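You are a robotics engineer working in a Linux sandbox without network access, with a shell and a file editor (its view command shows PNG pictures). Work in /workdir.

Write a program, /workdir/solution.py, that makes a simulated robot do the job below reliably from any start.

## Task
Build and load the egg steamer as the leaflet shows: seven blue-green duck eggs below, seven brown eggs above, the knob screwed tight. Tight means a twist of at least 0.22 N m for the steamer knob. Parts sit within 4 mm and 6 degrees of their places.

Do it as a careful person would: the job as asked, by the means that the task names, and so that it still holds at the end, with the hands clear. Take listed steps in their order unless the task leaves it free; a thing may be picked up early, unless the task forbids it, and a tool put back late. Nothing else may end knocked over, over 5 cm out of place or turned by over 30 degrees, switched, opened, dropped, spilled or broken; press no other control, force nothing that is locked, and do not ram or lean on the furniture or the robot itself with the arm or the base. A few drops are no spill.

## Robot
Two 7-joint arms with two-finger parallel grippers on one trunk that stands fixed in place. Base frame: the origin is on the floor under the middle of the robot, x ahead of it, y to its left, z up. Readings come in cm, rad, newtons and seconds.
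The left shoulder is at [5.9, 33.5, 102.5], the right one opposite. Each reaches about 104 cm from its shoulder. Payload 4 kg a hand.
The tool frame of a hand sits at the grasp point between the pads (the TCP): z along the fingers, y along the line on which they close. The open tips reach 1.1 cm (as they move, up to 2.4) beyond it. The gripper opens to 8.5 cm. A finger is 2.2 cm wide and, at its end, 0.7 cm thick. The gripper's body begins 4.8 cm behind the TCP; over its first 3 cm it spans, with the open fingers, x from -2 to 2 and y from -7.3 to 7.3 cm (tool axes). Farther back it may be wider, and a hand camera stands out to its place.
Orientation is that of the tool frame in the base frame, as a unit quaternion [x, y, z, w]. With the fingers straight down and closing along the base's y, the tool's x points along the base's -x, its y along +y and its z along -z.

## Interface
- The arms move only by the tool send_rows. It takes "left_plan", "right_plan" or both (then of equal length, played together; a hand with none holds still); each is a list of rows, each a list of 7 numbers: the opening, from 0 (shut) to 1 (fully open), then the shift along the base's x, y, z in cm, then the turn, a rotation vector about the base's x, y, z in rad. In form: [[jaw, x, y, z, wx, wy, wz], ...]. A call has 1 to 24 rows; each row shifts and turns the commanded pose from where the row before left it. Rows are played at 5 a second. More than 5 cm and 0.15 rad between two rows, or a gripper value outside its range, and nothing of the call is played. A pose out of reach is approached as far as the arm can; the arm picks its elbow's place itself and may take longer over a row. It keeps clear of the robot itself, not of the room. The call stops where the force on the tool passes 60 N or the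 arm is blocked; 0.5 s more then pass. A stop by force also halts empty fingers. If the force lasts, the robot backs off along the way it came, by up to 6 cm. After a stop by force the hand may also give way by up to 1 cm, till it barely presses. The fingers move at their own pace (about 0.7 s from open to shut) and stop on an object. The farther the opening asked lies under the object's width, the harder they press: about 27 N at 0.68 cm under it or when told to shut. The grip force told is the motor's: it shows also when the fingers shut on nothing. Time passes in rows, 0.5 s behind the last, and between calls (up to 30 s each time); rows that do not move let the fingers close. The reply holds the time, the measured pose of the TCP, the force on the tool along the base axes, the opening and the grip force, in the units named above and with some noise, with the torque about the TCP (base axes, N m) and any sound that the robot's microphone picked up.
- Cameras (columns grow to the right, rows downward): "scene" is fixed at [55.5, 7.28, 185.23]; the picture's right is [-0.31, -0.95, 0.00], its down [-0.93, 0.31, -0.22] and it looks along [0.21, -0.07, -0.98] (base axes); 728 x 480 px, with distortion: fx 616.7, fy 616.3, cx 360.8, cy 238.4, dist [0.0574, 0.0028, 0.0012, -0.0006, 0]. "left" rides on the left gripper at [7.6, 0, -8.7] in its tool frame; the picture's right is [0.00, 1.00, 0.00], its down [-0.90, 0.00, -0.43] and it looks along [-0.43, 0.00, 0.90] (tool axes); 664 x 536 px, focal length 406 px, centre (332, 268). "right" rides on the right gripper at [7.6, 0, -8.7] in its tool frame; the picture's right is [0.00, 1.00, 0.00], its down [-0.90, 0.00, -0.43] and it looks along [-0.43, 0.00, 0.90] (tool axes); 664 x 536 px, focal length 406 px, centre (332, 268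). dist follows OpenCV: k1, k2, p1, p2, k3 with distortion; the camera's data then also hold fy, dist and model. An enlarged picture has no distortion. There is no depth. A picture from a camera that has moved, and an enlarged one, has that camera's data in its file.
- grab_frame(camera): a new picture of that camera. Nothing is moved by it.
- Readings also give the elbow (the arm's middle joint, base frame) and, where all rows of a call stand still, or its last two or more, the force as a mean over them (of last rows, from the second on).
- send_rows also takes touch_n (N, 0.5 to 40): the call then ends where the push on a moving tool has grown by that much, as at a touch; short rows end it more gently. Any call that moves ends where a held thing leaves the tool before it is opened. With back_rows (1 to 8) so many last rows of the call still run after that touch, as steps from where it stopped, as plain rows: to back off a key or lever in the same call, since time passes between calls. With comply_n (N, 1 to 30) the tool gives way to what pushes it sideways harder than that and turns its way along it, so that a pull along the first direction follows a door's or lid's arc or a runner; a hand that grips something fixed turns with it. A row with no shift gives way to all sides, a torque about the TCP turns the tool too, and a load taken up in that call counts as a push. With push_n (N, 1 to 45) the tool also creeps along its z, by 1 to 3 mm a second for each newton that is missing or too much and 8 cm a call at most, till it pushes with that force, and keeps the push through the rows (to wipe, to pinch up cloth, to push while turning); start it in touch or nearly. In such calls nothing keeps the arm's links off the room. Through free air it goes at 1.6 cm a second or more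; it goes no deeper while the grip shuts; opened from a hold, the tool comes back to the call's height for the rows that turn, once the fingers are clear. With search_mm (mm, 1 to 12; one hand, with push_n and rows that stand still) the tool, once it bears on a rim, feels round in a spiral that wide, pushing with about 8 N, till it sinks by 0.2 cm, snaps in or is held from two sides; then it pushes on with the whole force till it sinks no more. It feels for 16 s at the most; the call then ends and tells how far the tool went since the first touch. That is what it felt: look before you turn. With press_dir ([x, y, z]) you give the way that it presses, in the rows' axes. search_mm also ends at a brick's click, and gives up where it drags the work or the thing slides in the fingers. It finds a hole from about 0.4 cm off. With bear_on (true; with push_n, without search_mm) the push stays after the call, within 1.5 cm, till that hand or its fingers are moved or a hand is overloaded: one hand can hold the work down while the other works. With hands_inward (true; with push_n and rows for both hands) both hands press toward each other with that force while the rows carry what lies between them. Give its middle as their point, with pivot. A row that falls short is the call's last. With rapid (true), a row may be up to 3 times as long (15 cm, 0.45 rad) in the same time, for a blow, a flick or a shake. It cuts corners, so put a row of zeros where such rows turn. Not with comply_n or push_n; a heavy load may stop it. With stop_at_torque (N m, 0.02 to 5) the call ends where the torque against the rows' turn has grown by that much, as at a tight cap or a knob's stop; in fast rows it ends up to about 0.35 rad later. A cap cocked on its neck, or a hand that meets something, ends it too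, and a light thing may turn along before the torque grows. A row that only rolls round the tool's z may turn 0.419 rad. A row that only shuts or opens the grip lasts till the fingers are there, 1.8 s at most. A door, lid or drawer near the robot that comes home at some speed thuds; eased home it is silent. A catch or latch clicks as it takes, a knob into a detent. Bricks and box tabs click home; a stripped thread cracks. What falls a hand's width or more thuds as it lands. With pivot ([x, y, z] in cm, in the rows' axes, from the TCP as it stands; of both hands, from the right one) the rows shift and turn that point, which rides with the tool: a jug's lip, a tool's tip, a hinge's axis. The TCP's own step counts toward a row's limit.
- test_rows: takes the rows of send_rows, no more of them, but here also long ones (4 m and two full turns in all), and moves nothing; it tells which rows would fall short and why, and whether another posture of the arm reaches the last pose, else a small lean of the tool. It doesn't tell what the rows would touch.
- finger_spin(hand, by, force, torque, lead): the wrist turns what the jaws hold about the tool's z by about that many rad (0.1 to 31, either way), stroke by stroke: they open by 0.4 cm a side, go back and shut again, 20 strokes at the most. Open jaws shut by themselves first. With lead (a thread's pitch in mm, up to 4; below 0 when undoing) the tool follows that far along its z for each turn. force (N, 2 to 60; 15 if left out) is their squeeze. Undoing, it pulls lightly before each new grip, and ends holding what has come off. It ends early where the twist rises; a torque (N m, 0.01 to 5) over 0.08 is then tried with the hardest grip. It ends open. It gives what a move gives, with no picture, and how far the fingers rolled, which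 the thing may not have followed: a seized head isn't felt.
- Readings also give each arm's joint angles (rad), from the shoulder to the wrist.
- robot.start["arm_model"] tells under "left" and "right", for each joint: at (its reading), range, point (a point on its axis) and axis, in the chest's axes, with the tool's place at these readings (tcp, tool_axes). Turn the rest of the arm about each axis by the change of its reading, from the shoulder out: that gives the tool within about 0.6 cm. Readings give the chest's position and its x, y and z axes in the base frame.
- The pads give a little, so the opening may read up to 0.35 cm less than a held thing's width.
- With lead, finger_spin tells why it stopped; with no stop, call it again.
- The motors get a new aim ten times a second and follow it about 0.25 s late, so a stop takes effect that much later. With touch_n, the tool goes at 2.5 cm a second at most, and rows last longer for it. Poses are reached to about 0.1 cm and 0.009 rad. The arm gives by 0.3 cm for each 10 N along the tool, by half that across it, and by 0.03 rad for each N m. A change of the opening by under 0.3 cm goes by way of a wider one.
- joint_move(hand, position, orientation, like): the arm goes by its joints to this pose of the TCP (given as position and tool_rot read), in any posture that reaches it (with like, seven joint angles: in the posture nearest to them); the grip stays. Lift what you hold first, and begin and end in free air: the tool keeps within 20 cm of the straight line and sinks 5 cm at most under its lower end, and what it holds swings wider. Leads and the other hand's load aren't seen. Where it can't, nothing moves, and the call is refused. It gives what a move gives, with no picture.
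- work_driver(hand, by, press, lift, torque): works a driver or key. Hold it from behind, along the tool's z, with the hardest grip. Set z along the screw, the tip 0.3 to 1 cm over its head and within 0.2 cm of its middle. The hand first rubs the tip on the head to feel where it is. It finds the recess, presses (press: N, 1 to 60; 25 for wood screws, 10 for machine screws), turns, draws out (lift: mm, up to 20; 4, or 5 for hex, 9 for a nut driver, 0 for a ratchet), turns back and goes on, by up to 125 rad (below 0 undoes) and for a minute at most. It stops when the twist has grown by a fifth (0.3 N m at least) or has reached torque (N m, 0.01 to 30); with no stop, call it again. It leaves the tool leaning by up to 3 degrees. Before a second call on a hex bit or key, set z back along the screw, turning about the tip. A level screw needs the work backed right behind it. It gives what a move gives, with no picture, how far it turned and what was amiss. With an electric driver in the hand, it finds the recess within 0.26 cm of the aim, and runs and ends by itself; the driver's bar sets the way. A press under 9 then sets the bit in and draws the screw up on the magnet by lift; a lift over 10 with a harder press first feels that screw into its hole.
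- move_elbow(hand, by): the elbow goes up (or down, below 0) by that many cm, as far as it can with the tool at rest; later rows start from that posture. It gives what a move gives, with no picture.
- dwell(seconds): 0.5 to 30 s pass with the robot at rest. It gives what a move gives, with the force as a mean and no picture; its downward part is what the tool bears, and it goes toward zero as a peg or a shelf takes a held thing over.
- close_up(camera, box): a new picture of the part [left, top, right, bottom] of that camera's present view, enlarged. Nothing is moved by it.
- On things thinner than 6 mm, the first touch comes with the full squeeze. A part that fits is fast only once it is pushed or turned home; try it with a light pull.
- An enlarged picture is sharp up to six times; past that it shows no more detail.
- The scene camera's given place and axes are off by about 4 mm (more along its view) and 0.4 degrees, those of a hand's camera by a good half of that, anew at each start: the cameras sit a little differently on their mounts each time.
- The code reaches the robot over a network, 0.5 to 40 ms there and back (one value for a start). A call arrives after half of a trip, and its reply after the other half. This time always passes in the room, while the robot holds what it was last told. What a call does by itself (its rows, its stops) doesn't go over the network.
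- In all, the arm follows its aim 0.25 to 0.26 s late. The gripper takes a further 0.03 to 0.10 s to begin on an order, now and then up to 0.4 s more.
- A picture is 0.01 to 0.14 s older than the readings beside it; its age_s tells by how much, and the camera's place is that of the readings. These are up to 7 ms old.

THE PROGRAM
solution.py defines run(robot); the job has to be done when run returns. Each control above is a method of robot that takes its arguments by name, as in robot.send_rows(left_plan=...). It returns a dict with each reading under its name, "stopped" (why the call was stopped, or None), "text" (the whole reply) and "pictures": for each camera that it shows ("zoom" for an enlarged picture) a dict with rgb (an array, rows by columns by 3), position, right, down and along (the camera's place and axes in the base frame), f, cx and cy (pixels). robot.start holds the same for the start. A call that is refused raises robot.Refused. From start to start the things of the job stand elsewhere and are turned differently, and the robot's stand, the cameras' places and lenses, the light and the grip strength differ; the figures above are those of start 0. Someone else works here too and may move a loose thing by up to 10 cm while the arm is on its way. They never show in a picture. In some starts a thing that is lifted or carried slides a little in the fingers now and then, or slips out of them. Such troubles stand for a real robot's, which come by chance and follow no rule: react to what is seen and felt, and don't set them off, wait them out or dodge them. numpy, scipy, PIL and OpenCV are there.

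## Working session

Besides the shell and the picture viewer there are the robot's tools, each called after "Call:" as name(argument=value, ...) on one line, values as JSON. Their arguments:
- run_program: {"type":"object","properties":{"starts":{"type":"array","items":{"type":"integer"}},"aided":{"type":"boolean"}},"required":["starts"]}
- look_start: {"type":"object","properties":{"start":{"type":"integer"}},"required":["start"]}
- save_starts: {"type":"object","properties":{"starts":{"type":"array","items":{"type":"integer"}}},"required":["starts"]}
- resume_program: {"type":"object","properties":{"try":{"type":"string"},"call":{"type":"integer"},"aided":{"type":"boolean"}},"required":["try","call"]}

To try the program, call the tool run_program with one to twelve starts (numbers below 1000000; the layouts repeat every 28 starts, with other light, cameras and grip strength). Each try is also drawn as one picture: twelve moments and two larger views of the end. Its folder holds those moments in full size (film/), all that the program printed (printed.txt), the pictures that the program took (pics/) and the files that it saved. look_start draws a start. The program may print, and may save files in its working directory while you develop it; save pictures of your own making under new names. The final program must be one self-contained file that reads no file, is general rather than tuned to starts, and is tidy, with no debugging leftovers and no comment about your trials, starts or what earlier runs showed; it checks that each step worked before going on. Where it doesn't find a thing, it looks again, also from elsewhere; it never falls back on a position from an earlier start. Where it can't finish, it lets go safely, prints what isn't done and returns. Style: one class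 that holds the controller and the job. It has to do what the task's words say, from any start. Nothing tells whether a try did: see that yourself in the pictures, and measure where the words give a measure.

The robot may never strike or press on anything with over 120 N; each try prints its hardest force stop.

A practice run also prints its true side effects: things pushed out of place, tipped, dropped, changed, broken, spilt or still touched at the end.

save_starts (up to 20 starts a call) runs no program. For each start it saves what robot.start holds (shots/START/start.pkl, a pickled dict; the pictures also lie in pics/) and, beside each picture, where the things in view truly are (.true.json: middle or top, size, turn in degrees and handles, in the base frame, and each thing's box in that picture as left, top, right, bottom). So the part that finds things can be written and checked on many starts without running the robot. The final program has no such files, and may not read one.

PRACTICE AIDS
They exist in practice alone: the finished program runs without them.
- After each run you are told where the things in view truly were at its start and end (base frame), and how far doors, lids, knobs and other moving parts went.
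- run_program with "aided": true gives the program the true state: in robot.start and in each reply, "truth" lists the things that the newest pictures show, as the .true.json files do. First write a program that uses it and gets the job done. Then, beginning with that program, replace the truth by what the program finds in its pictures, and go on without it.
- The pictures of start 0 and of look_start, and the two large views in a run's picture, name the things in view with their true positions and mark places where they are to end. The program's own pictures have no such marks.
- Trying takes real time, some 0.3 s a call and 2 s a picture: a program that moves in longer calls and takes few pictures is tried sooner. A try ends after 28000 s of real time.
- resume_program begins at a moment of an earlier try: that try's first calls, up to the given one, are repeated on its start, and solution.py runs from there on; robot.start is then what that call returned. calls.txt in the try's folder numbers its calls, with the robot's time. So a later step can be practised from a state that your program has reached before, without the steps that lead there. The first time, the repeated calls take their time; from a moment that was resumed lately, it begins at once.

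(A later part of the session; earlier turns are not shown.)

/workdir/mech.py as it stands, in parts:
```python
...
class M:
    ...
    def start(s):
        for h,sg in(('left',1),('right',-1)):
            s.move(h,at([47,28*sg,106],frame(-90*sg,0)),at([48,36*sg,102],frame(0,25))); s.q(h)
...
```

Call:
run_program(starts=[14,15,16,17,18], aided=false)

```text
start 14: the program ran to its end; ended at 1251 s after 720 calls; force stops 0; side effects: none; picture: runs/042_start14/film.png
truly, at the start (base frame, cm): steamer foot middle [86.5, 0.9, 83.1], turned 96.0 degrees; short spacer middle [57.2, 19.1, 75.1], turned -16.0 degrees; duck egg middle [63.2, 35.5, 77.8], turned 12.0 degrees; duck egg middle [63.7, 29.3, 77.8], turned -5.0 degrees; duck egg middle [64.1, 23.1, 77.8], turned 13.0 degrees; duck egg middle [64.5, 16.9, 77.8], turned 28.0 degrees; duck egg middle [69.0, 32.7, 77.9], turned 10.0 degrees; duck egg middle [69.4, 26.5, 77.8], turned -176.0 degrees; duck egg middle [69.9, 20.4, 77.9], turned -3.0 degrees; egg plate middle [86.3, 28.2, 75.0], turned 173.0 degrees; long spacer middle [72.3, 2.8, 76.7], turned -92.0 degrees; hen egg middle [64.2, -19.0, 77.4], turned 104.0 degrees; hen egg middle [65.7, -25.1, 77.5], turned -29.0 degrees; hen egg middle [67.2, -31.1, 77.5], turned 57.0 degrees; hen egg middle [68.7, -37.1, 77.4], turned -133.0 degrees; hen egg middle [70.4, -20.7, 77.5], turned 34.0 degrees
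truly, at the end (base frame, cm): steamer foot middle [86.5, 0.9, 83.1], turned 96.0 degrees; short spacer middle [86.5, 0.9, 75.9], turned 8.0 degrees; duck egg middle [92.0, 4.7, 78.7], turned 118.0 degrees; duck egg middle [93.0, -1.0, 78.7], turned -104.0 degrees; duck egg middle [89.0, -5.4, 78.7], turned -90.0 degrees; duck egg middle [86.9, 7.6, 78.8], turned 98.0 degrees; duck egg middle [81.4, 5.4, 78.7], turned 164.0 degrees; duck egg middle [79.8, -0.2, 78.7], turned 170.0 degrees; duck egg middle [83.1, -5.1, 78.7], turned 38.0 degrees; egg plate middle [86.4, 0.9, 78.0], turned 74.0 degrees; hen egg middle [83.1, -5.0, 85.8], turned 157.0 degrees; hen egg middle [89.0, -5.4, 85.8], turned 3.0 degrees; hen egg middle [92.0, 4.9, 85.8], turned -56.0 degrees; hen egg middle [86.9, 7.7, 85.8], turned 39.0 degrees; hen egg middle [93.0, -1.0, 85.9], turned -35.0 degrees; hen egg middle [81.4, 5.5, 85.8], turned 54.0 degrees
Setback: the fingers met something on their way to the hen egg.
Setback: the left hand did not get where it was sent.
The steamer is built.

start 15: the program ran to its end; ended at 1205 s after 662 calls; force stops 0; side effects: none; picture: runs/042_start15/film.png
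truly, at the start (base frame, cm): steamer foot middle [79.9, 5.3, 83.1], turned -83.0 degrees; short spacer middle [52.1, -10.9, 75.1], turned 10.0 degrees; duck egg middle [57.8, 37.9, 77.8], turned 7.0 degrees; duck egg middle [57.7, 31.7, 77.8], turned -10.0 degrees; duck egg middle [57.5, 25.5, 77.8], turned 8.0 degrees; duck egg middle [57.4, 19.3, 77.8], turned 22.0 degrees; duck egg middle [63.4, 34.7, 77.9], turned 5.0 degrees; duck egg middle [63.2, 28.5, 77.8], turned 179.0 degrees; duck egg middle [63.0, 22.3, 77.9], turned -8.0 degrees; egg plate middle [82.1, 31.2, 75.0], turned 70.0 degrees; long spacer middle [52.3, -22.4, 76.7], turned 80.0 degrees; hen egg middle [58.2, -15.5, 77.4], turned 89.0 degrees; hen egg middle [58.1, -21.7, 77.5], turned -43.0 degrees; hen egg middle [58.1, -27.9, 77.5], turned 42.0 degrees; hen egg middle [58.0, -34.1, 77.4], turned -147.0 degrees; hen egg middle [63.7, -18.6, 77.5], turned 19.0 degrees
truly, at the end (base frame, cm): steamer foot middle [79.9, 5.3, 83.1], turned -83.0 degrees; duck egg middle [76.9, -0.8, 78.7], turned -7.0 degrees; duck egg middle [82.8, -0.8, 78.7], turned -146.0 degrees; duck egg middle [85.2, 9.5, 78.7], turned 11.0 degrees; duck egg middle [79.9, 12.1, 78.7], turned 141.0 degrees; duck egg middle [74.5, 9.5, 78.7], turned 49.0 degrees; duck egg middle [73.2, 3.8, 78.7], turned 8.0 degrees; duck egg middle [86.4, 3.7, 78.8], turned -14.0 degrees; egg plate middle [79.9, 5.3, 78.0], turned -26.0 degrees; hen egg middle [76.9, -0.8, 85.8], turned 147.0 degrees; hen egg middle [82.8, -0.8, 85.8], turned 4.0 degrees; hen egg middle [85.2, 9.6, 85.8], turned -59.0 degrees; hen egg middle [79.9, 12.1, 85.8], turned -50.0 degrees; hen egg middle [86.5, 3.8, 85.8], turned -18.0 degrees; hen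 egg middle [74.6, 9.6, 85.8], turned 145.0 degrees; hen egg middle [73.2, 3.9, 85.8], turned -120.0 degrees
Setback: the long spacer is not properly in the fingers.
The steamer is built.

start 16: the program ran to its end; ended at 1159 s after 612 calls; force stops 0; side effects: none; picture: runs/042_start16/film.png
truly, at the start (base frame, cm): steamer foot middle [76.7, 1.0, 83.1], turned -96.0 degrees; short spacer middle [52.9, 4.8, 75.1], turned -169.0 degrees; duck egg middle [56.7, 37.2, 77.8], turned 7.0 degrees; duck egg middle [56.5, 31.0, 77.8], turned -11.0 degrees; duck egg middle [56.4, 24.8, 77.8], turned 7.0 degrees; duck egg middle [56.2, 18.6, 77.8], turned 22.0 degrees; duck egg middle [62.2, 33.9, 77.9], turned 5.0 degrees; duck egg middle [62.1, 27.7, 77.8], turned 178.0 degrees; duck egg middle [61.9, 21.5, 77.9], turned -8.0 degrees; egg plate middle [77.8, 27.6, 75.0], turned -88.0 degrees; long spacer middle [54.7, 11.3, 76.7], turned -33.0 degrees; hen egg middle [58.1, -17.4, 77.4], turned 90.0 degrees; hen egg middle [58.1, -23.6, 77.5], turned -42.0 degrees; hen egg middle [58.2, -29.8, 77.5], turned 43.0 degrees; hen egg middle [58.2, -36.0, 77.4], turned -146.0 degrees; hen egg middle [63.7, -20.5, 77.5], turned 20.0 degrees
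truly, at the end (base frame, cm): steamer foot middle [76.7, 1.0, 83.1], turned -96.0 degrees; short spacer middle [76.8, 1.0, 75.9], turned -110.0 degrees; duck egg middle [71.6, 5.5, 78.7], turned 79.0 degrees; duck egg middle [79.3, -5.2, 78.7], turned -165.0 degrees; duck egg middle [82.2, 5.0, 78.7], turned 174.0 degrees; duck egg middle [77.0, 7.8, 78.7], turned 37.0 degrees; duck egg middle [70.0, -0.2, 78.7], turned -170.0 degrees; duck egg middle [73.4, -4.9, 78.7], turned -137.0 degrees; duck egg middle [83.2, -0.8, 78.7], turned -59.0 degrees; egg plate middle [76.7, 1.0, 78.0], turned 126.0 degrees; long spacer middle [76.7, 1.0, 81.7], turned -168.0 degrees; hen egg middle [79.2, -5.4, 85.8], turned -98.0 degrees; hen egg middle [83.2, -1.1, 85.8], turned 59.0 degrees; hen egg middle [77.3, 7.8, 85.8], turned -21.0 degrees; hen egg middle [71.8, 5.7, 85.8], turned 92.0 degrees; hen egg middle [82.4, 4.8, 85.9], turned 12.0 degrees
The steamer is built.

start 17: the program ran to its end; ended at 1108 s after 608 calls; force stops 0; side effects: none; picture: runs/042_start17/film.png
truly, at the start (base frame, cm): steamer foot middle [82.8, -10.0, 83.1], turned -76.0 degrees; short spacer middle [54.1, -3.7, 75.1], turned -134.0 degrees; duck egg middle [57.1, 30.0, 77.8], turned 7.0 degrees; duck egg middle [56.9, 23.8, 77.8], turned -9.0 degrees; duck egg middle [56.7, 17.6, 77.8], turned 7.0 degrees; duck egg middle [56.5, 11.4, 77.8], turned 26.0 degrees; duck egg middle [62.6, 26.7, 77.9], turned 4.0 degrees; duck egg middle [62.4, 20.5, 77.8], turned 177.0 degrees; duck egg middle [62.2, 14.3, 77.9], turned -7.0 degrees; egg plate middle [80.3, 27.5, 75.0], turned -22.0 degrees; long spacer middle [59.7, 5.6, 74.9], turned -180.0 degrees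; hen egg middle [63.4, -32.5, 77.4], turned 72.0 degrees; hen egg middle [61.5, -38.4, 77.5], turned -61.0 degrees; hen egg middle [59.6, -44.3, 77.5], turned 25.0 degrees; hen egg middle [57.7, -50.2, 77.4], turned -164.0 degrees; hen egg middle [67.8, -37.2, 77.5], turned 2.0 degrees
truly, at the end (base frame, cm): steamer foot middle [82.8, -9.9, 83.1], turned -76.0 degrees; short spacer middle [82.9, -9.9, 75.9], turned -94.0 degrees; duck egg middle [78.5, -4.7, 78.7], turned 129.0 degrees; duck egg middle [84.4, -16.5, 78.7], turned -124.0 degrees; duck egg middle [88.9, -6.9, 78.7], turned 135.0 degrees; duck egg middle [84.2, -3.3, 78.7], turned 136.0 degrees; duck egg middle [76.0, -10.0, 78.7], turned 134.0 degrees; duck egg middle [78.7, -15.3, 78.7], turned -123.0 degrees; duck egg middle [88.9, -12.7, 78.7], turned -34.0 degrees; egg plate middle [82.8, -9.9, 78.0], turned -89.0 degrees; long spacer middle [82.9, -9.9, 81.7], turned 174.0 degrees; hen egg middle [78.6, -15.2, 85.8], turned -86.0 degrees; hen egg middle [88.9, -6.8, 85.8], turned 7.0 degrees; hen egg middle [89.0, -12.7, 85.8], turned 18.0 degrees; hen egg middle [84.4, -16.5, 85.8], turned -34.0 degrees; hen egg middle [84.3, -3.2, 85.8], turned 132.0 degrees
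The steamer is built.

start 18: the program ran to its end; ended at 629 s after 383 calls; force stops 0; side effects: er hen0 is still touched; picture: runs/042_start18/film.png
truly, at the start (base frame, cm): steamer foot middle [82.0, 4.3, 83.1], turned -105.0 degrees; short spacer middle [54.7, 9.2, 75.1], turned -81.0 degrees; duck egg middle [59.4, 41.2, 77.8], turned 7.0 degrees; duck egg middle [59.2, 35.0, 77.8], turned -10.0 degrees; duck egg middle [59.1, 28.8, 77.8], turned 8.0 degrees; duck egg middle [58.9, 22.6, 77.8], turned 22.0 degrees; duck egg middle [64.9, 38.0, 77.9], turned 5.0 degrees; duck egg middle [64.7, 31.8, 77.8], turned 179.0 degrees; duck egg middle [64.6, 25.6, 77.9], turned -8.0 degrees; egg plate middle [81.5, 30.6, 75.0], turned -104.0 degrees; long spacer middle [64.1, 1.2, 76.7], turned 53.0 degrees; hen egg middle [60.4, -15.6, 77.4], turned 78.0 degrees; hen egg middle [59.1, -21.6, 77.5], turned -54.0 degrees; hen egg middle [57.9, -27.7, 77.5], turned 31.0 degrees; hen egg middle [56.6, -33.8, 77.4], turned -158.0 degrees; hen egg middle [65.2, -19.7, 77.5], turned 8.0 degrees
truly, at the end (base frame, cm): steamer foot middle [82.0, 4.3, 83.1], turned -105.0 degrees; short spacer middle [82.1, 4.3, 75.9], turned -15.0 degrees; duck egg middle [85.6, -1.5, 78.7], turned -45.0 degrees; duck egg middle [79.7, -2.1, 78.7], turned -29.0 degrees; duck egg middle [86.8, 9.1, 78.8], turned 139.0 degrees; duck egg middle [81.2, 11.0, 78.8], turned -141.0 degrees; duck egg middle [76.2, 7.9, 78.8], turned 33.0 degrees; duck egg middle [75.6, 2.0, 78.7], turned -157.0 degrees; duck egg middle [88.7, 3.5, 78.7], turned -35.0 degrees; egg plate middle [82.0, 4.3, 78.0], turned 135.0 degrees; long spacer middle [82.0, 4.3, 81.7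], turned 38.0 degrees; hen egg middle [37.5, -43.1, 96.3], turned -180.0 degrees; hen egg middle [59.1, -21.6, 77.5], turned 10.0 degrees; hen egg middle [57.9, -27.7, 77.5], turned 45.0 degrees; hen egg middle [56.6, -33.8, 77.4], turned -133.0 degrees; hen egg middle [65.2, -19.7, 77.5], turned 44.0 degrees
Setback: the right hand did not get where it was sent.
Setback: the right hand did not get where it was sent.
Setback: the right hand did not get where it was sent.
Setback: the right hand did not get where it was sent.
Not done: hen egg, hen egg, hen egg, hen egg, hen egg, hen egg, hen egg, sleeve, knob, tightening
```

```bash
cd /workdir && ls runs/042_start18 runs/042_start18/pics | tail -20; cat runs/042_start18/printed.txt; tail -48 runs/042_start18/calls.txt | cut -c1-400
```

```text
305_zoom.json
305_zoom.png
313_zoom.json
313_zoom.png
319_zoom.json
319_zoom.png
326_zoom.json
326_zoom.png
328_zoom.json
328_zoom.png
343_zoom.json
343_zoom.png
350_zoom.json
350_zoom.png
352_zoom.json
352_zoom.png
363_zoom.json
363_zoom.png
379_zoom.json
379_zoom.png
Setback: the right hand did not get where it was sent.
Setback: the right hand did not get where it was sent.
Setback: the right hand did not get where it was sent.
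Setback: the right hand did not get where it was sent.
Not done: hen egg, hen egg, hen egg, hen egg, hen egg, hen egg, hen egg, sleeve, knob, tightening
332 569.1 s test_rows
333 569.1 s test_rows
334 569.9 s move_elbow
335 574.3 s send_rows
336 575.5 s send_rows
337 576.5 s dwell
338 576.5 s close_up
339 577.4 s send_rows
340 578.3 s send_rows
341 579.2 s send_rows
342 580.1 s send_rows
343 581.1 s send_rows
344 582.0 s send_rows
345 582.9 s send_rows
346 583.8 s send_rows
347 584.0 s test_rows
348 584.9 s move_elbow
349 586.5 s send_rows
350 588.6 s move_elbow
351 590.4 s send_rows
352 591.8 s move_elbow
353 593.8 s send_rows
354 595.3 s move_elbow
355 597.2 s send_rows
356 598.6 s move_elbow
357 599.9 s send_rows
358 600.9 s send_rows
359 605.3 s joint_move
360 605.5 s test_rows
361 606.3 s move_elbow
362 607.9 s send_rows
363 608.7 s move_elbow
364 610.4 s send_rows
365 611.2 s move_elbow
366 612.8 s send_rows
367 613.9 s move_elbow
368 615.0 s send_rows
369 618.8 s joint_move
370 619.0 s test_rows
371 619.8 s move_elbow
372 621.4 s send_rows
373 622.2 s move_elbow
374 624.1 s send_rows
375 624.9 s move_elbow
376 626.4 s send_rows
377 627.6 s move_elbow
378 628.8 s send_rows
379 629.5 s send_rows
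```

View /workdir/runs/042_start18/film.png

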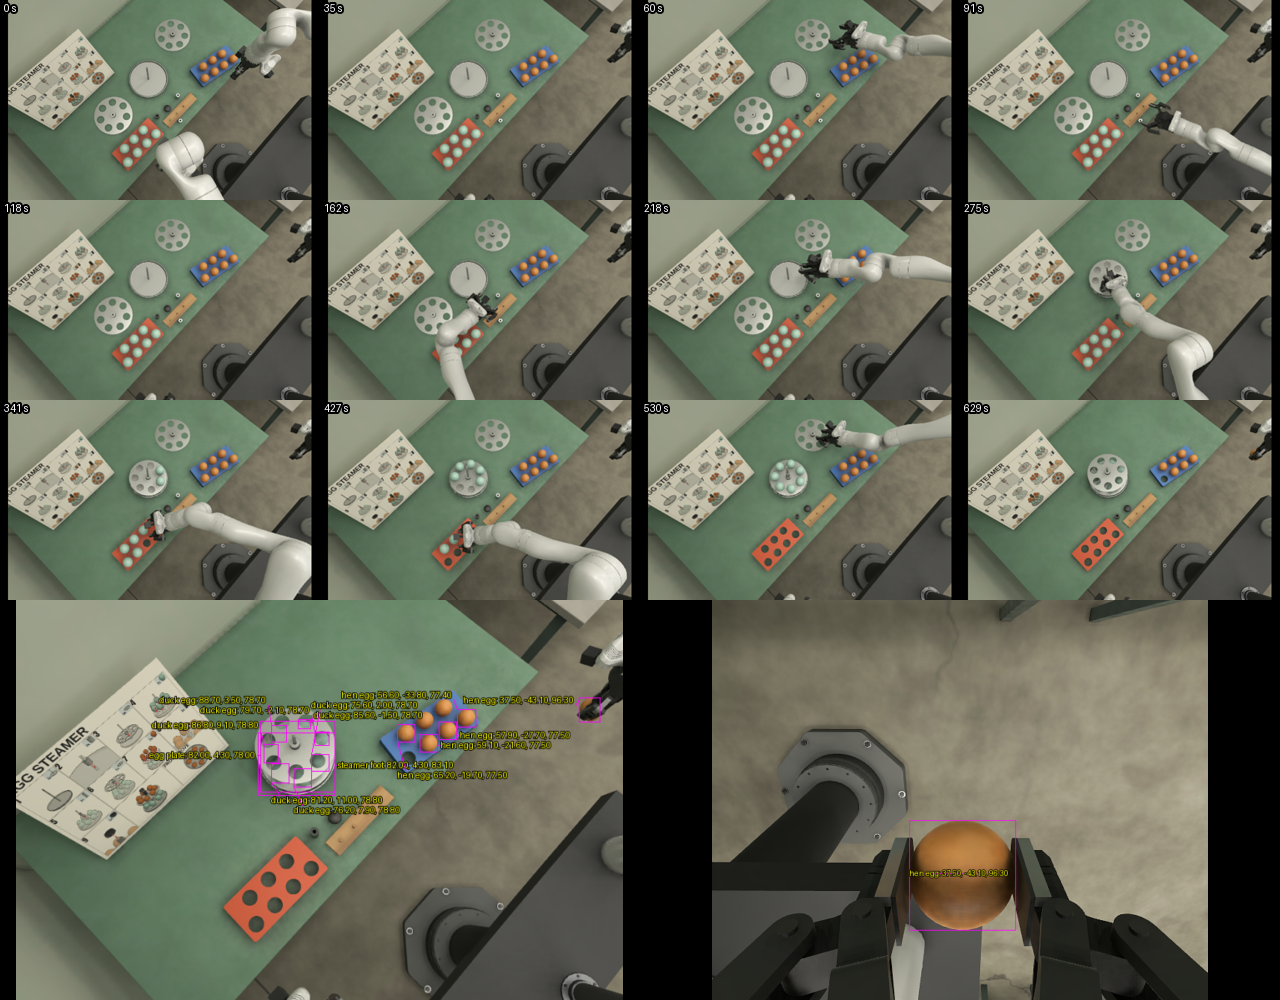

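```bash
cd /workdir && sed -n 318,340p runs/042_start18/calls.txt; cat src/z_dev.py; cat tr lg; ./mk
```

```text
318 557.0 s send_rows
319 557.8 s test_rows
320 561.3 s send_rows
321 562.3 s dwell
322 562.3 s close_up
323 565.9 s send_rows
324 566.8 s send_rows
325 568.4 s send_rows
326 568.6 s test_rows
327 568.6 s test_rows
328 568.6 s test_rows
329 568.9 s test_rows
330 568.9 s test_rows
331 568.9 s test_rows
332 569.1 s test_rows
333 569.1 s test_rows
334 569.9 s move_elbow
335 574.3 s send_rows
336 575.5 s send_rows
337 576.5 s dwell
338 576.5 s close_up
339 577.4 s send_rows
340 578.3 s send_rows


# ======== development only ========
import pickle, time, os
np.set_printoptions(precision=2, suppress=True, linewidth=200)
_log = None
def log(*a):
    global _log
    _log = _log or open('log.txt', 'w')
    print(*a, file=_log, flush=True)
def wrapm(name, after=None, before=None):
    f = getattr(EggSteamer, name)
    def g(self, *a, **k):
        if before: before(self, *a, **k)
        r = f(self, *a, **k)
        if after: after(self, r, *a, **k)
        return r
    setattr(EggSteamer, name, g)
def lean(t): return round(float(np.degrees(np.arccos(min(1, abs(t.frame[2, 2]))))), 1)
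def _call(self, r, control, **k):
    self.n = getattr(self, 'n', 0) + 1
    s, h = self.state, self.hand
    if control == 'dwell' and k['seconds'] == .5:
        d = np.linalg.norm(self.pose(h)[0] - self._p[0]), np.degrees(np.linalg.norm(turn_between(self.pose(h)[1], self._p[1])))
        if d[0] > .03 or d[1] > .08: log(f'  settled {d[0]:.2f} cm {d[1]:.2f} deg')
        return
    if control in ('close_up', 'grab_frame'): log(f"  t={s['t']} {control} {k.get('camera')}"); return
    extra = {a: b for a, b in k.items() if not a.endswith('_plan') and a not in ('position', 'orientation', 'like')}
    n = len(k.get(h + '_plan', []))
    notes = [(l[:40] if 'touch_n' in k else l[:400]) for l in s['text'].split('\n') if not l.startswith(('t:', 'left_', 'right_', 'chest', 'truth', 'left joints', 'right joints'))]
    log(f"  t={s['t']} {control[:5]} {h[0]} n={n} {np.array(s[h+'_position'])} {tool_angles(self.pose(h)[1]).round()} F{s[h+'_wrist_force']} T{s[h+'_wrist_torque']} w{s[h+'_gripper_width']} g{s[h+'_grip_force']} q{np.round(s[h+'_joint angles'],1)} e{np.round(s[h+'_elbow'])}", extra or '', notes or '')
wrapm('call', _call, lambda self, *a, **k: setattr(self, '_p', self.pose(self.hand)))
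def _look(self, view, balls=None):
    self.nv = getattr(self, 'nv', 0) + 1
    if SAVE_VIEWS:
        pickle.dump(dict(view=changed(view, rgb=view.rgb.astype('u1'), shade=None, fields={}), loose=self.loose, stack=self.stack, held=self.held, pose=self.pose(self.hand), balls=balls, t=self.state['t']), open(f'v{self.nv:03d}.pkl', 'wb'))
    log(f'  view {self.nv}')
wrapm('look', _look)
def show_truth(self, names=('',)):
    for t in self.state.get('truth') or []:
        if any(n in t['name'] for n in names): log('    T', t['name'], t['centre'], 'yaw', t['yaw'], 'tilt', t['tilt'])
_locate = locate
def locate(*a, **k):
    global LAST
    LAST = _locate(*a, **k); return LAST
def _find(self, found, thing, view, span, *a, **k):
    log(f'    find {thing.kind} score {found.score:.2f} at {found.middle} d {found.middle - thing.middle} turn {np.degrees(turn_between(thing.frame, found.frame))}')
wrapm('find', _find)
def _survey(self, r, kinds):
    log('survey', self.bounds, self.mounts)
    for t in self.stack + self.loose: log(f'    S {t.kind} {t.middle} yaw {bearing(t.frame[:, 2 if is_lying(t) else 0]):.0f} lean {lean(t)} score {t.score:.2f}')
wrapm('survey', _survey)
_readings = readings_of
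def readings_of(view, point, kinds):
    r = _readings(view, point, kinds)
    log('    speck', point.kind, point.middle, [(p.kind, lean(p), round(float(p.middle[2]), 1), round(float(p.score), 2)) for p in sorted(r, key=lambda p: -p.score)[:4]])
    return r
_tri = triangulated
def triangulated(part, views):
    r = _tri(part, views); log(f'      tri {part.kind} {lean(part)} {part.score:.2f} -> {r.middle} lean {lean(r)} score {r.score:.2f}'); return r
wrapm('read_part', lambda self, r, s: log('    read', s.middle, [(p.kind, p.middle, lean(p), round(float(p.score), 2)) for p in r]))
wrapm('resistance', lambda self, r, k: log(f'    resist {r:.3f}'))
wrapm('travel', lambda self, r, goal: r or log('    NO WAY', self.hand, goal[0], tool_angles(goal[1])))
SAVE_VIEWS = True
def _review(self, r, view):
    log(f'    hold {self.held.kind} {self._h0.middle} score {LAST.score:.2f} -> d {self.held.middle - self._h0.middle} turn {np.degrees(turn_between(self._h0.frame, self.held.frame))}')
wrapm('review_hold', _review, lambda self, view: setattr(self, '_h0', self.held))
def _best(self, o, options):
    if hasattr(o, 'hold'): log(f"    grasp {o.thing.kind} {o.hand} cost {o.cost:.2f} jaw {o.jaw:.1f} hold {o.hold.middle} tilt {np.degrees(np.arccos(-o.hold.frame[2,2])):.0f} of {sum(p.cost < np.inf for p in options)}")
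    if hasattr(o, 'offset'): log(f"    offset {o.offset} cost {o.cost:.2f}")
wrapm('go_to_best', _best)
def _step(self, *a):
    k = len(STEPS) - len(self.to_do())
    log(f"STEP {self.to_do()[0]} {k} t={self.state['t']} wall={time.time() - T0:.0f} call={self.robot.count}")
    light = lambda v: changed(v, rgb=None, shade=None, fields={})
    d = dict(vars(self), robot=self.robot.count, state={a: b for a, b in self.state.items() if a not in ('pictures', 'truth')}, cameras={n: light(v) for n, v in self.cameras.items()})
    pickle.dump(d, open(f'state_{k}_{self.robot.count}.pkl', 'wb'))
    self._kind = self.to_do()[0]
    if k >= STOP_AT_STEP: raise SystemExit
class Counting:
    def __init__(self, robot, count=0): self._r, self.count, self.start, self.Refused = robot, count, robot.start, robot.Refused
    def __getattr__(self, name):
        def f(**k):
            self.count += 1
            return getattr(self._r, name)(**k)
        return f
RESUME = None
STOP_AT_STEP = 99
def run(robot):
    if RESUME:
        import base64, zlib
        job = EggSteamer.__new__(EggSteamer); vars(job).update(pickle.loads(zlib.decompress(base64.b64decode(RESUME))))
        job.robot = Counting(robot, job.robot); job.state.update(robot.start)
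    else: job = EggSteamer(Counting(robot))
    show_truth(job)
    try: job.do_job()
    except SystemExit: print('stopped for development')
    log('END')
    if 'truth' in robot.start:
        job.call('grab_frame', camera='scene'); show_truth(job)
def _after(self, r, *a):
    if 'truth' in self.robot.start and self.to_do()[:1] != (self._kind,):
        self.call('grab_frame', camera='scene'); show_truth(self)
for _n in ('thread', 'load_egg', 'start_knob', 'tighten_knob'): wrapm(_n, _after, _step)
def _safe(self):
    import traceback, sys
    log('TROUBLE', traceback.format_exc().strip().split('\n')[-1], 'last fit', LAST.kind, LAST.middle, round(float(LAST.score), 2), [f.name for f in traceback.extract_tb(sys.exc_info()[2]) if f.name != 'g'])
    if STOP_AT_TROUBLE: raise SystemExit
wrapm('make_safe', None, _safe)
T0 = time.time()
STOP_AT_TROUBLE = False
#!/bin/bash
# tr run before after : log lines round each trouble
grep -v "^    S \|^    T \|close_up\|^survey" /workdir/runs/$1/log.txt | sed "s/send_ //; s/'stopped in row \([0-9]*\)[^]]\{0,22\}\([^]]*\)/STOP \1 \2/; s/ g[0-9.]* / /; s/  */ /g; s/[{}']//g" | grep -B${2:-8} -A${3:-0} "^TROUBLE" | cut -c1-${4:-230}
#!/bin/bash
# lg run step_regex [sed range] : compact log of a step (Q=1 keeps joints)
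grep -v "^    S \|^    T \|close_up\|settled\|^survey" /workdir/runs/$1/log.txt | awk -v p="^STEP $2" '/^STEP/{on=($0~p)} on' | sed "s/send_ //; s/'stopped in row \([0-9]*\)[^]]\{0,22\}\([^]]*\)/STOP \1 \2/; s/ g[0-9.]* / /; s/  */ /g; s/[{}']//g" | { [ -n "$Q" ] && cat || sed 's/ q\[[^]]*\]//; s/ e\[[^]]*\]//'; } | cut -c1-${W:-190} | sed -n "${3:-1,60}p"
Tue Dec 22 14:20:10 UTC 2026
```

Call:
run_program(starts=[18,14], aided=true)

```text
start 18: the program ran to its end; ended at 1099 s after 621 calls; force stops 0; side effects: none; picture: runs/043_start18/film.png
truly, at the start (base frame, cm): steamer foot middle [82.0, 4.3, 83.1], turned -105.0 degrees; short spacer middle [54.7, 9.2, 75.1], turned -81.0 degrees; duck egg middle [59.4, 41.2, 77.8], turned 7.0 degrees; duck egg middle [59.2, 35.0, 77.8], turned -10.0 degrees; duck egg middle [59.1, 28.8, 77.8], turned 8.0 degrees; duck egg middle [58.9, 22.6, 77.8], turned 22.0 degrees; duck egg middle [64.9, 38.0, 77.9], turned 5.0 degrees; duck egg middle [64.7, 31.8, 77.8], turned 179.0 degrees; duck egg middle [64.6, 25.6, 77.9], turned -8.0 degrees; egg plate middle [81.5, 30.6, 75.0], turned -104.0 degrees; long spacer middle [64.1, 1.2, 76.7], turned 53.0 degrees; hen egg middle [60.4, -15.6, 77.4], turned 78.0 degrees; hen egg middle [59.1, -21.6, 77.5], turned -54.0 degrees; hen egg middle [57.9, -27.7, 77.5], turned 31.0 degrees; hen egg middle [56.6, -33.8, 77.4], turned -158.0 degrees; hen egg middle [65.2, -19.7, 77.5], turned 8.0 degrees
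truly, at the end (base frame, cm): steamer foot middle [82.0, 4.3, 83.1], turned -106.0 degrees; short spacer middle [82.1, 4.3, 75.9], turned -3.0 degrees; duck egg middle [84.9, -1.8, 78.7], turned -72.0 degrees; duck egg middle [79.0, -1.8, 78.7], turned 25.0 degrees; duck egg middle [87.4, 8.4, 78.7], turned 135.0 degrees; duck egg middle [82.1, 11.1, 78.7], turned 123.0 degrees; duck egg middle [76.7, 8.6, 78.7], turned -147.0 degrees; duck egg middle [75.4, 2.8, 78.7], turned -162.0 degrees; duck egg middle [88.6, 2.8, 78.7], turned -33.0 degrees; egg plate middle [82.0, 4.3, 78.0], turned 128.0 degrees; long spacer middle [82.1, 4.3, 81.7], turned -43.0 degrees; hen egg middle [79.0, -1.7, 85.8], turned -121.0 degrees; hen egg middle [88.6, 2.8, 85.8], turned -103.0 degrees; hen egg middle [87.4, 8.5, 85.8], turned 0.0 degrees; hen egg middle [84.9, -1.8, 85.8], turned -16.0 degrees; hen egg middle [82.1, 11.2, 85.8], turned 99.0 degrees
The steamer is built.

start 14: the program ran to its end; ended at 1343 s after 770 calls; force stops 0; side effects: none; picture: runs/043_start14/film.png
truly, at the start (base frame, cm): steamer foot middle [86.5, 0.9, 83.1], turned 96.0 degrees; short spacer middle [57.2, 19.1, 75.1], turned -16.0 degrees; duck egg middle [63.2, 35.5, 77.8], turned 12.0 degrees; duck egg middle [63.7, 29.3, 77.8], turned -5.0 degrees; duck egg middle [64.1, 23.1, 77.8], turned 13.0 degrees; duck egg middle [64.5, 16.9, 77.8], turned 28.0 degrees; duck egg middle [69.0, 32.7, 77.9], turned 10.0 degrees; duck egg middle [69.4, 26.5, 77.8], turned -176.0 degrees; duck egg middle [69.9, 20.4, 77.9], turned -3.0 degrees; egg plate middle [86.3, 28.2, 75.0], turned 173.0 degrees; long spacer middle [72.3, 2.8, 76.7], turned -92.0 degrees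; hen egg middle [64.2, -19.0, 77.4], turned 104.0 degrees; hen egg middle [65.7, -25.1, 77.5], turned -29.0 degrees; hen egg middle [67.2, -31.1, 77.5], turned 57.0 degrees; hen egg middle [68.7, -37.1, 77.4], turned -133.0 degrees; hen egg middle [70.4, -20.7, 77.5], turned 34.0 degrees
truly, at the end (base frame, cm): steamer foot middle [86.4, 0.9, 83.1], turned 96.0 degrees; short spacer middle [86.5, 0.9, 75.9], turned 48.0 degrees; duck egg middle [91.9, 4.8, 78.7], turned -21.0 degrees; duck egg middle [92.9, -1.1, 78.7], turned 43.0 degrees; duck egg middle [89.0, -5.4, 78.7], turned -19.0 degrees; duck egg middle [86.8, 7.6, 78.7], turned 86.0 degrees; duck egg middle [81.4, 5.5, 78.7], turned -173.0 degrees; duck egg middle [79.7, -0.2, 78.7], turned -110.0 degrees; duck egg middle [83.1, -5.0, 78.7], turned -96.0 degrees; egg plate middle [86.4, 0.9, 78.0], turned 73.0 degrees; hen egg middle [83.2, -5.0, 85.8], turned -114.0 degrees; hen egg middle [89.1, -5.3, 85.8], turned 15.0 degrees; hen egg middle [92.0, 4.9, 85.8], turned 114.0 degrees; hen egg middle [86.8, 7.8, 85.8], turned 35.0 degrees; hen egg middle [93.0, -0.9, 85.8], turned -29.0 degrees; hen egg middle [81.3, 5.5, 85.8], turned 58.0 degrees
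Setback: the short spacer is not where it was expected.
Setback: the fingers met something on their way to the hen egg.
Setback: the left hand did not get where it was sent.
The steamer is built.
```

```bash
cd /workdir && ./tr 043_start14 10 6 330; echo; Q=1 W=300 ./lg 043_start18 "hen egg 11" '1,30'
```

```text
 view 18
 tri long spacer 0.0 0.77 -> [72.34 2.88 76.6 ] lean 0.2 score 0.78
 tri long spacer 25.0 0.46 -> [73.36 3.45 76.87] lean 22.8 score 0.38
 read [74. 1.75 77.15] [(long spacer, array([72.34, 2.88, 76.6 ]), 0.2, 0.78)]
 t=169.8 l n=14 [38.06 42.94 98.11] [ 0. 0. -0.] F[0.6, 0.1, 0.3] T[0.01, 0.01, -0.02] w8.53 q[-0.2 0.1 0.1 1.9 -0. 1.1 0.3] e[ 12. 35. 144.] 
STEP short spacer 0 t=169.8 wall=74 call=100
 t=175.1 r n=18 [52.93 14.67 80.18] [46. 52. -1.] F[0.1, 0.3, 0.4] T[-0.01, 0.0, 0.01] w3.49 q[ 0.9 0.9 0.2 1.9 0.1 -0.6 -0.2] e[ 27. -8. 129.] 
 grasp short spacer right cost -1.90 jaw 3.5 hold [-0.34 0. 1.98] tilt 52 of 206
 settled 0.04 cm 0.00 deg
 view 19
TROUBLE RuntimeError: the short spacer is not where it was expected last fit short spacer [56.32 19.52 75.1 ] 0.09 [do_job, do_step, thread, take_part, pick, find]
 t=177.2 r n=1 [52.94 14.66 80.22] [46. 52. -1.] F[-0.7, 0.3, -1.1] T[0.01, -0.03, 0.02] w4.29 q[ 0.9 0.9 0.2 1.9 0.1 -0.6 -0.2] e[ 27. -8. 129.] 
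 t=178.9 r n=6 [50.8 12.51 82.91] [46. 52. -1.] F[0.5, 0.4, 0.7] T[0.05, 0.0, -0.01] w4.29 q[ 0.9 0.8 0.2 2. 0.1 -0.6 -0.2] e[ 25. -9. 132.] 
 t=183.3 r n=15 [ 43.88 -19.88 120.2 ] [-1. 40. 1.] F[0.2, 0.8, 0.1] T[0.0, 0.0, -0.02] w8.52 q[ 2.5 0.4 2.5 1.8 -0.3 1. 0. ] e[ -7. -20. 140.] 
 settled 0.03 cm 0.11 deg
 view 20
 t=192.0 joint r n=0 [ 37.98 -42.97 98.02] [ 0. -0. -0.] F[-0.6, 0.3, -0.4] T[-0.01, -0.01, 0.01] w8.52 q[-0.2 0.1 0.1 1.9 -0. 1.1 0.3] e[ 12. -34. 144.] hand: right 
--
 settled 0.04 cm 0.00 deg
 view 65
 find hen egg score 0.99 at [79.82 2.5 85.62] d [-0.17 -0.55 -0.2 ] turn [ 0.11 -0.09 0. ]
STEP hen egg 12 t=698.9 wall=331 call=406
 t=703.9 r n=15 [ 61.7 -24.52 83.91] [-12. 35. 0.] F[-0.7, -0.2, -0.1] T[-0.01, -0.02, -0.01] w5.31 q[ 0.6 0.7 0.5 2. 0. -0. -0.6] e[ 27. -18. 136.] 
 grasp hen egg right cost -1.64 jaw 5.2 hold [-0.49 0. 1.63] tilt 35 of 85
 settled 0.04 cm 0.00 deg
 view 66
 find hen egg score 0.97 at [ 65.79 -25.03 77.45] d [0. 0.04 0. ] turn [ 0. 0. -4.]
 t=708.5 r n=15 [ 65.16 -25.27 79.12] [-14. 35. 0.] F[0.0, 0.2, -0.4] T[-0.01, -0.02, -0.01] w5.31 q[ 0.6 0.8 0.4 1.9 0. -0.1 -0.6] e[ 32. -17. 131.] touch_n: 4 
TROUBLE RuntimeError: the fingers met something on their way to the hen egg last fit hen egg [ 65.79 -25.03 77.45] 0.97 [do_job, do_step, load_egg, pick, approach]
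 t=709.5 r n=1 [ 65.14 -25.27 79.1 ] [-14. 35. 0.] F[-0.9, 1.1, 0.7] T[-0.02, 0.02, -0.01] w6.08 q[ 0.6 0.8 0.5 1.9 0. -0.1 -0.6] e[ 32. -17. 131.] 
 t=711.2 r n=6 [ 62.98 -24.75 82.37] [-14. 35. 0.] F[-0.1, -0.3, 0.3] T[0.0, -0.01, 0.01] w6.14 q[ 0.6 0.7 0.5 2. 0. -0. -0.6] e[ 29. -17. 134.] 
 t=714.8 r n=14 [ 43.95 -19.92 119.99] [-0. 40. -0.] F[1.0, 0.2, 1.4] T[-0.01, -0.05, 0.05] w8.52 q[ 1.6 -0.3 0.6 1.8 0.8 1.2 -1.1] e[ 7. -46. 143.] 
 view 67
 t=721.2 joint r n=0 [ 37.96 -43.08 98. ] [-0. -0. 0.] F[-0.7, 0.3, -0.2] T[-0.01, 0.01, -0.01] w8.52 q[-0.2 0.1 0.1 1.9 -0. 1.1 0.3] e[ 12. -35. 144.] hand: right 
 t=724.2 l n=11 [ 44.12 20.14 119.97] [-0. 40. 0.] F[0.0, -0.7, 0.2] T[-0.01, 0.03, 0.01] w8.5 q[-0.7 -0.4 -0.8 1.8 -0.2 1. -0.1] e[ -7. 23. 141.] 
--
 view 97
 find rod score 0.96 at [86.47 0.95 83.13] d [-0.01 0.02 0. ] turn [ 0. -0. 0.]
 t=1018.6 l n=6 [85.85 0.91 95.66] [-2. 45. -0.] F[-0.3, -0.5, -0.4] T[0.0, 0.0, 0.04] w3.57 q[ 0.7 1. 0.5 0.8 -0.1 0.6 -0.5] e[ 35. 12. 125.] 
 t=1020.2 l n=10 [85.85 0.92 94.88] [-2. 45. 0.] F[-0.5, -0.5, 0.5] T[-0.02, -0.01, -0.01] w3.57 q[ 0.7 1. 0.5 0.8 -0.1 0.6 -0.5] e[ 35. 11. 124.] touch_n: 2.5 [STOP 5 e ]
 t=1037.7 l n=3 [85.84 0.97 94.4 ] [-3. 45. -0.] F[-6.1, -4.5, 3.8] T[0.05, 0.04, 0.03] w3.57 q[ 0.6 1. 0.4 0.9 -0. 0.6 -0.5] e[ 35. 12. 124.] push_n: 4, search_mm: 3, press_dir: [0, 0, -1] [the left tool went since the first touch: [0.02, 0.02, -0.02]]
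 t=1040.2 l n=10 [86.14 1.45 94.37] [-57. 46. -0.] F[-0.5, -7.4, 3.1] T[-0.16, 0.03, -0.02] w3.57 q[ 0.1 1.2 -0.6 0.6 -0.1 0.9 0.9] e[ 45. 31. 119.] stop_at_torque: 0.13 
 t=1041.5 l n=1 [86.14 1.44 94.34] [-57. 46. -0.] F[0.9, -0.9, 0.0] T[0.0, -0.02, 0.07] w4.97 q[ 0.1 1.2 -0.6 0.6 -0.1 0.9 0.9] e[ 45. 31. 119.] 
 t=1043.3 l n=6 [84.16 5.87 99.78] [-57. 45. 0.] F[-0.1, 0.4, 0.0] T[0.02, -0.01, 0.02] w4.97 q[-0. 1.1 -0.6 0.7 -0.1 0.9 0.9] e[ 42. 35. 123.] 
 t=1043.3 grab_frame scene
 t=1047.7 l n=18 [38.48 43.86 97.64] [0. 0. 0.] F[-0.3, 0.6, 0.3] T[0.03, -0.01, -0.01] w4.97 q[-0.4 0.2 -0. 1.9 0. 1.1 0.3] e[ 12. 36. 144.] 
TROUBLE RuntimeError: the left hand did not get where it was sent last fit rod [86.47 0.95 83.13] 0.96 [do_job, do_step, park, travel, follow, move]
 t=1048.7 l n=1 [38.48 43.87 97.64] [0. 0. 0.] F[-0.8, -0.4, -0.2] T[-0.04, -0.01, 0.0] w5.74 q[-0.4 0.2 -0. 1.9 0. 1.1 0.3] e[ 12. 36. 144.] 
 t=1050.4 l n=6 [ 38.46 43.85 101.64] [0. 0. 0.] F[-0.3, 0.6, -0.3] T[0.06, 0.0, 0.03] w5.74 q[-0.4 0.1 -0. 1.8 0. 1.2 0.3] e[ 11. 35. 144.] 
 t=1053.4 l n=11 [ 43.9 20.07 120.01] [-0. 40. 0.] F[0.1, 0.1, 0.8] T[0.04, 0.02, 0.03] w8.54 q[-0.2 -0.3 -0.5 1.8 0.1 1. -0.4] e[ -5. 32. 143.] 
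 settled 0.04 cm 0.16 deg
 view 98
 t=1057.3 joint l n=0 [37.95 43.07 97.96] [-0. 0. -0.] F[-0.4, -0.5, 0.3] T[0.01, 0.02, -0.01] w8.54 q[-0.3 0.1 0. 1.9 -0. 1.1 0.3] e[ 11. 35. 144.] hand: left 

STEP hen egg 11 t=541.6 wall=243 call=323
 t=545.6 r n=13 [ 57.96 -12.44 84.03] [-54. 35. 0.] F[0.1, 0.2, 0.0] T[0.0, -0.01, -0.02] w5.21 q[ 1.3 1.2 1.3 1.5 -0.6 0.9 -1.1] e[ 17. 4. 118.] 
 grasp hen egg right cost -1.82 jaw 5.2 hold [-0.49 0. 1.63] tilt 35 of 96
 view 52
 find hen egg score 0.97 at [ 60.41 -15.55 77.45] d [ 0.02 -0.02 0. ] turn [0. 0. 4.]
 t=550.2 r n=15 [ 60.02 -15.1 78.94] [-54. 35. 0.] F[0.0, -0.9, 0.8] T[0.01, -0.03, -0.04] w5.21 q[ 1.2 1.2 1.2 1.5 -0.7 0.8 -1.1] e[ 20. 4. 116.] touch_n: 4 
 t=551.1 r n=1 [ 60.01 -15.09 78.96] [-54. 35. 0.] F[0.2, 0.6, -1.4] T[-0.01, 0.01, -0.02] w4.35 q[ 1.2 1.2 1.2 1.5 -0.7 0.8 -1.1] e[ 21. 4. 116.] 
 t=552.6 r n=5 [ 60.07 -15.03 81.97] [-54. 35. 0.] F[0.4, -0.3, -0.7] T[0.02, 0.01, -0.02] w4.35 q[ 1.2 1.2 1.2 1.5 -0.6 0.9 -1. ] e[ 20. 4. 117.] 
 t=556.6 r n=16 [75.82 -6.21 93.82] [54. 35. -0.] F[0.4, -1.0, -1.2] T[0.04, 0.05, -0.01] w4.35 q[ 0.2 0.8 -0. 1.1 -0.5 0.8 1. ] e[ 37. -27. 130.] 
 offset -5 cost 1.64
 view 53
 find plate score 0.87 at [82.07 4.35 85.5 ] d [-0.03 -0.04 -0. ] turn [ 0.02 -0.06 0.06]
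 hold hen egg [-0.38 0. 1.58] score 0.77 -> d [ 0.01 -0.02 0.06] turn [ 0.04 -0.03 0.03]
 t=559.6 r n=6 [78.25 -1.99 90.39] [54. 35. 0.] F[1.1, -1.2, 0.0] T[0.0, 0.03, -0.01] w4.35 q[ 0.3 1. -0. 1. -0.5 0.8 1. ] e[ 40. -25. 126.] 
 t=561.7 r n=8 [78.22 -2.02 87.75] [54. 35. 0.] F[-0.1, -0.7, -0.8] T[0.03, -0.01, -0.04] w4.35 q[ 0.2 1. -0. 1. -0.5 0.7 1. ] e[ 40. -25. 125.] touch_n: 4 
 t=566.5 r n=13 [74.77 6.38 87.82] [-20. 35. 0.] F[0.4, -0.2, -0.1] T[-0.02, -0.02, 0.02] w4.35 q[ 1. 1.2 1. 0.7 -0.5 1.1 -0.9] e[ 29. -0. 115.] touch_n: 7 
 t=568.3 r n=6 [74.86 6.38 87.36] [-20. 35. 0.] F[0.7, -0.6, 0.7] T[0.01, 0.03, 0.02] w4.35 q[ 1. 1.3 1. 0.7 -0.5 1.1 -0.9] e[ 29. -1. 115.] touch_n: 3 
 t=569.2 r n=1 [74.86 6.38 87.36] [-20. 35. 0.] F[0.8, -0.2, 0.5] T[0.0, -0.03, -0.02] w4.9 q[ 1. 1.3 1. 0.7 -0.5 1.1 -0.9] e[ 29. -1. 115.] 
 t=570.9 r n=6 [71.53 7.62 93.66] [-20. 35. 0.] F[0.3, -0.7, -0.9] T[-0.03, 0.01, 0.0] w4.9 q[ 1. 1.2 1.1 0.7 -0.5 1.2 -0.9] e[ 27. 0. 119.] 
 view 54
 find hen egg score 0.99 at [75.49 6.21 85.65] d [-0.02 0.11 -0.18] turn [-0.03 -0.06 0. ]
```

```bash
cd /workdir && ls runs/042_start18/ runs/042_start18/film; cat runs/042_start18/pics/379_zoom.json; ls -t runs/042_start18/pics | head
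```

```text
runs/042_start18/:
calls.txt
film
film.png
pics
printed.txt
solution.py

runs/042_start18/film:
00_0s.png
01_35s.png
02_60s.png
03_91s.png
04_118s.png
05_162s.png
06_218s.png
07_275s.png
08_341s.png
09_427s.png
10_530s.png
11_629s.png
{"position": [76.35, -5.32, 105.51], "right": [0.7524, -0.6587, -0.0059], "down": [-0.6503, -0.7412, -0.1667], "along": [0.1054, 0.1292, -0.986], "f": 406.0, "cx": 332.0, "cy": 268.0, "age_s": 0.052}000_left.json
000_left.png
000_right.json
000_right.png
000_scene.json
000_scene.png
012_zoom.json
012_zoom.png
018_zoom.json
018_zoom.png
```

View /workdir/runs/042_start18/pics/379_zoom.png

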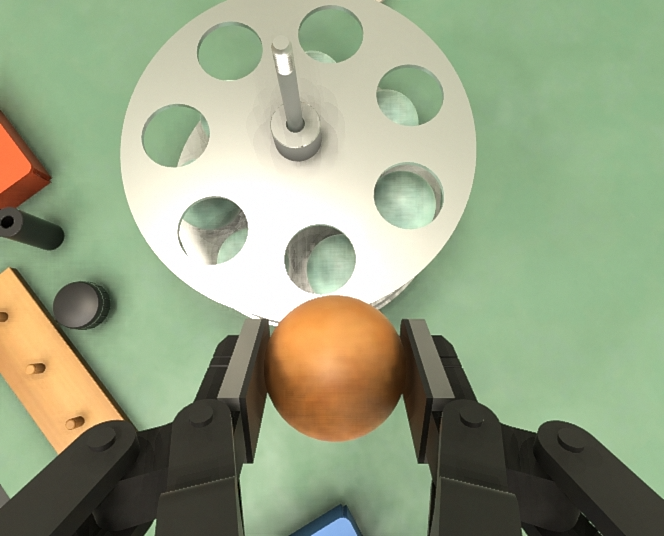

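```bash
cd /workdir && cat > solution.py <<'EOF'
def run(robot):
    print(robot.start['text'])
    print({k: v for k, v in robot.start.items() if k.startswith('right')})
    r = robot.send_rows(right_plan=[[.45, 0, 0, .5, 0, 0, 0]] * 4)
    print(r['text'])
    print(robot.test_rows(right_plan=[[.45, 0, 0, .5, 0, 0, 0]] * 4)['text'])
    r = robot.move_elbow(hand='right', by=25)
    print(r['text'])
    r = robot.send_rows(right_plan=[[.45, 0, 0, .5, 0, 0, 0]] * 4)
    print(r['text'])
EOF
```

```text
(no output)
```

Call:
resume_program(try="042_start18", call=337, aided=true)

```text
start 18: the program ran to its end; ended at 580 s after 4 calls; force stops 0; side effects: er hen0 is still touched; picture: runs/044_start18/film.png
truly, at the start (base frame, cm): steamer foot middle [82.0, 4.3, 83.1], turned -105.0 degrees; short spacer middle [54.7, 9.2, 75.1], turned -81.0 degrees; duck egg middle [59.4, 41.2, 77.8], turned 7.0 degrees; duck egg middle [59.2, 35.0, 77.8], turned -10.0 degrees; duck egg middle [59.1, 28.8, 77.8], turned 8.0 degrees; duck egg middle [58.9, 22.6, 77.8], turned 22.0 degrees; duck egg middle [64.9, 38.0, 77.9], turned 5.0 degrees; duck egg middle [64.7, 31.8, 77.8], turned 179.0 degrees; duck egg middle [64.6, 25.6, 77.9], turned -8.0 degrees; egg plate middle [81.5, 30.6, 75.0], turned -104.0 degrees; long spacer middle [64.1, 1.2, 76.7], turned 53.0 degrees; hen egg middle [60.4, -15.6, 77.4], turned 78.0 degrees; hen egg middle [59.1, -21.6, 77.5], turned -54.0 degrees; hen egg middle [57.9, -27.7, 77.5], turned 31.0 degrees; hen egg middle [56.6, -33.8, 77.4], turned -158.0 degrees; hen egg middle [65.2, -19.7, 77.5], turned 8.0 degrees
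truly, at the end (base frame, cm): steamer foot middle [82.0, 4.3, 83.1], turned -105.0 degrees; short spacer middle [82.1, 4.3, 75.9], turned -15.0 degrees; duck egg middle [85.6, -1.5, 78.7], turned -45.0 degrees; duck egg middle [79.7, -2.1, 78.7], turned -29.0 degrees; duck egg middle [86.8, 9.1, 78.8], turned 139.0 degrees; duck egg middle [81.2, 11.0, 78.8], turned -141.0 degrees; duck egg middle [76.2, 7.9, 78.8], turned 33.0 degrees; duck egg middle [75.6, 2.0, 78.7], turned -157.0 degrees; duck egg middle [88.7, 3.5, 78.7], turned -35.0 degrees; egg plate middle [82.0, 4.3, 78.0], turned 135.0 degrees; long spacer middle [82.0, 4.3, 81.7], turned 38.0 degrees; hen egg middle [75.9, -5.8, 94.3], turned -145.0 degrees; hen egg middle [59.1, -21.6, 77.5], turned 10.0 degrees; hen egg middle [57.9, -27.7, 77.5], turned 45.0 degrees; hen egg middle [56.6, -33.8, 77.4], turned -133.0 degrees; hen egg middle [65.2, -19.7, 77.5], turned 44.0 degrees
_tool_rot: [0.868, 0.394, 0.273, -0.128]
right_wrist_force: [-0.6, -0.2, -0.5]
right_wrist_torque: [0.0, 0.04, 0.02]
right_gripper_width: 4.29
right_grip_force: 15.6
right_joint angles: [-0.213, 1.442, -1.901, 1.126, -1.506, -1.312, 3.063]
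right_elbow: [46.52, -43.32, 108.56]
right hand out of reach, approached as far as the arm can: row 2 (row 2: joint 7 at its end (1 is at the shoulder); short by 0.5 cm and 0.0 rad)
right joints allow a turn about the tool's z of: [6.109, 0.0]
chest position: [-0.01, -0.01, 102.49]
chest axes: [[1.0, 0.0, 0.0], [0.0, 1.0, 0.0], [0.0, 0.0, 1.0]]
right hand would fall short: row 3 (row 3: joint 7 at its end (1 is at the shoulder); short by 0.4 cm and 0.0 rad; another posture of the arm reaches the last pose)
t: 578.4
left_position: [38.01, 42.97, 97.91]
left_tool_rot: [1.0, 0.001, -0.001, 0.001]
left_wrist_force: [0.9, -0.5, 0.3]
left_wrist_torque: [-0.03, -0.01, 0.02]
left_gripper_width: 5.25
left_grip_force: 0.0
left_joint angles: [-0.953, 0.216, -0.764, 1.913, 0.168, 1.079, 0.117]
left_elbow: [10.32, 40.42, 143.59]
right_position: [75.56, -6.24, 94.61]
right_tool_rot: [0.869, 0.393, 0.274, -0.127]
right_wrist_force: [-0.3, -0.5, 0.2]
right_wrist_torque: [0.02, -0.02, -0.03]
right_gripper_width: 4.29
right_grip_force: 16.2
right_joint angles: [-0.225, 1.405, -1.826, 1.126, -1.574, -1.26, 3.063]
right_elbow: [45.85, -43.33, 109.98]
right hand out of reach, approached as far as the arm can: row 1
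chest position: [-0.01, -0.01, 102.49]
chest axes: [[1.0, 0.0, 0.0], [0.0, 1.0, 0.0], [0.0, 0.0, 1.0]]
t: 579.7
left_position: [38.01, 42.97, 97.91]
left_tool_rot: [1.0, 0.001, -0.001, 0.001]
left_wrist_force: [0.2, 0.2, 0.2]
left_wrist_torque: [-0.03, -0.02, 0.05]
left_gripper_width: 5.25
left_grip_force: 0.1
left_joint angles: [-0.953, 0.216, -0.764, 1.913, 0.168, 1.079, 0.117]
left_elbow: [10.32, 40.42, 143.59]
right_position: [75.49, -6.2, 96.04]
right_tool_rot: [0.869, 0.393, 0.273, -0.127]
right_wrist_force: [-0.5, -0.3, 0.5]
right_wrist_torque: [0.03, 0.03, 0.03]
right_gripper_width: 4.29
right_grip_force: 15.6
right_joint angles: [-0.213, 1.401, -1.873, 1.108, -1.553, -1.304, 3.07]
right_elbow: [46.22, -42.99, 110.41]
right hand out of reach, approached as far as the arm can: row 4 (row 4: joint 7 at its end (1 is at the shoulder); short by 0.5 cm and 0.0 rad)
right joints allow a turn about the tool's z of: [6.109, 0.0]
chest position: [-0.01, -0.01, 102.49]
chest axes: [[1.0, 0.0, 0.0], [0.0, 1.0, 0.0], [0.0, 0.0, 1.0]]
```

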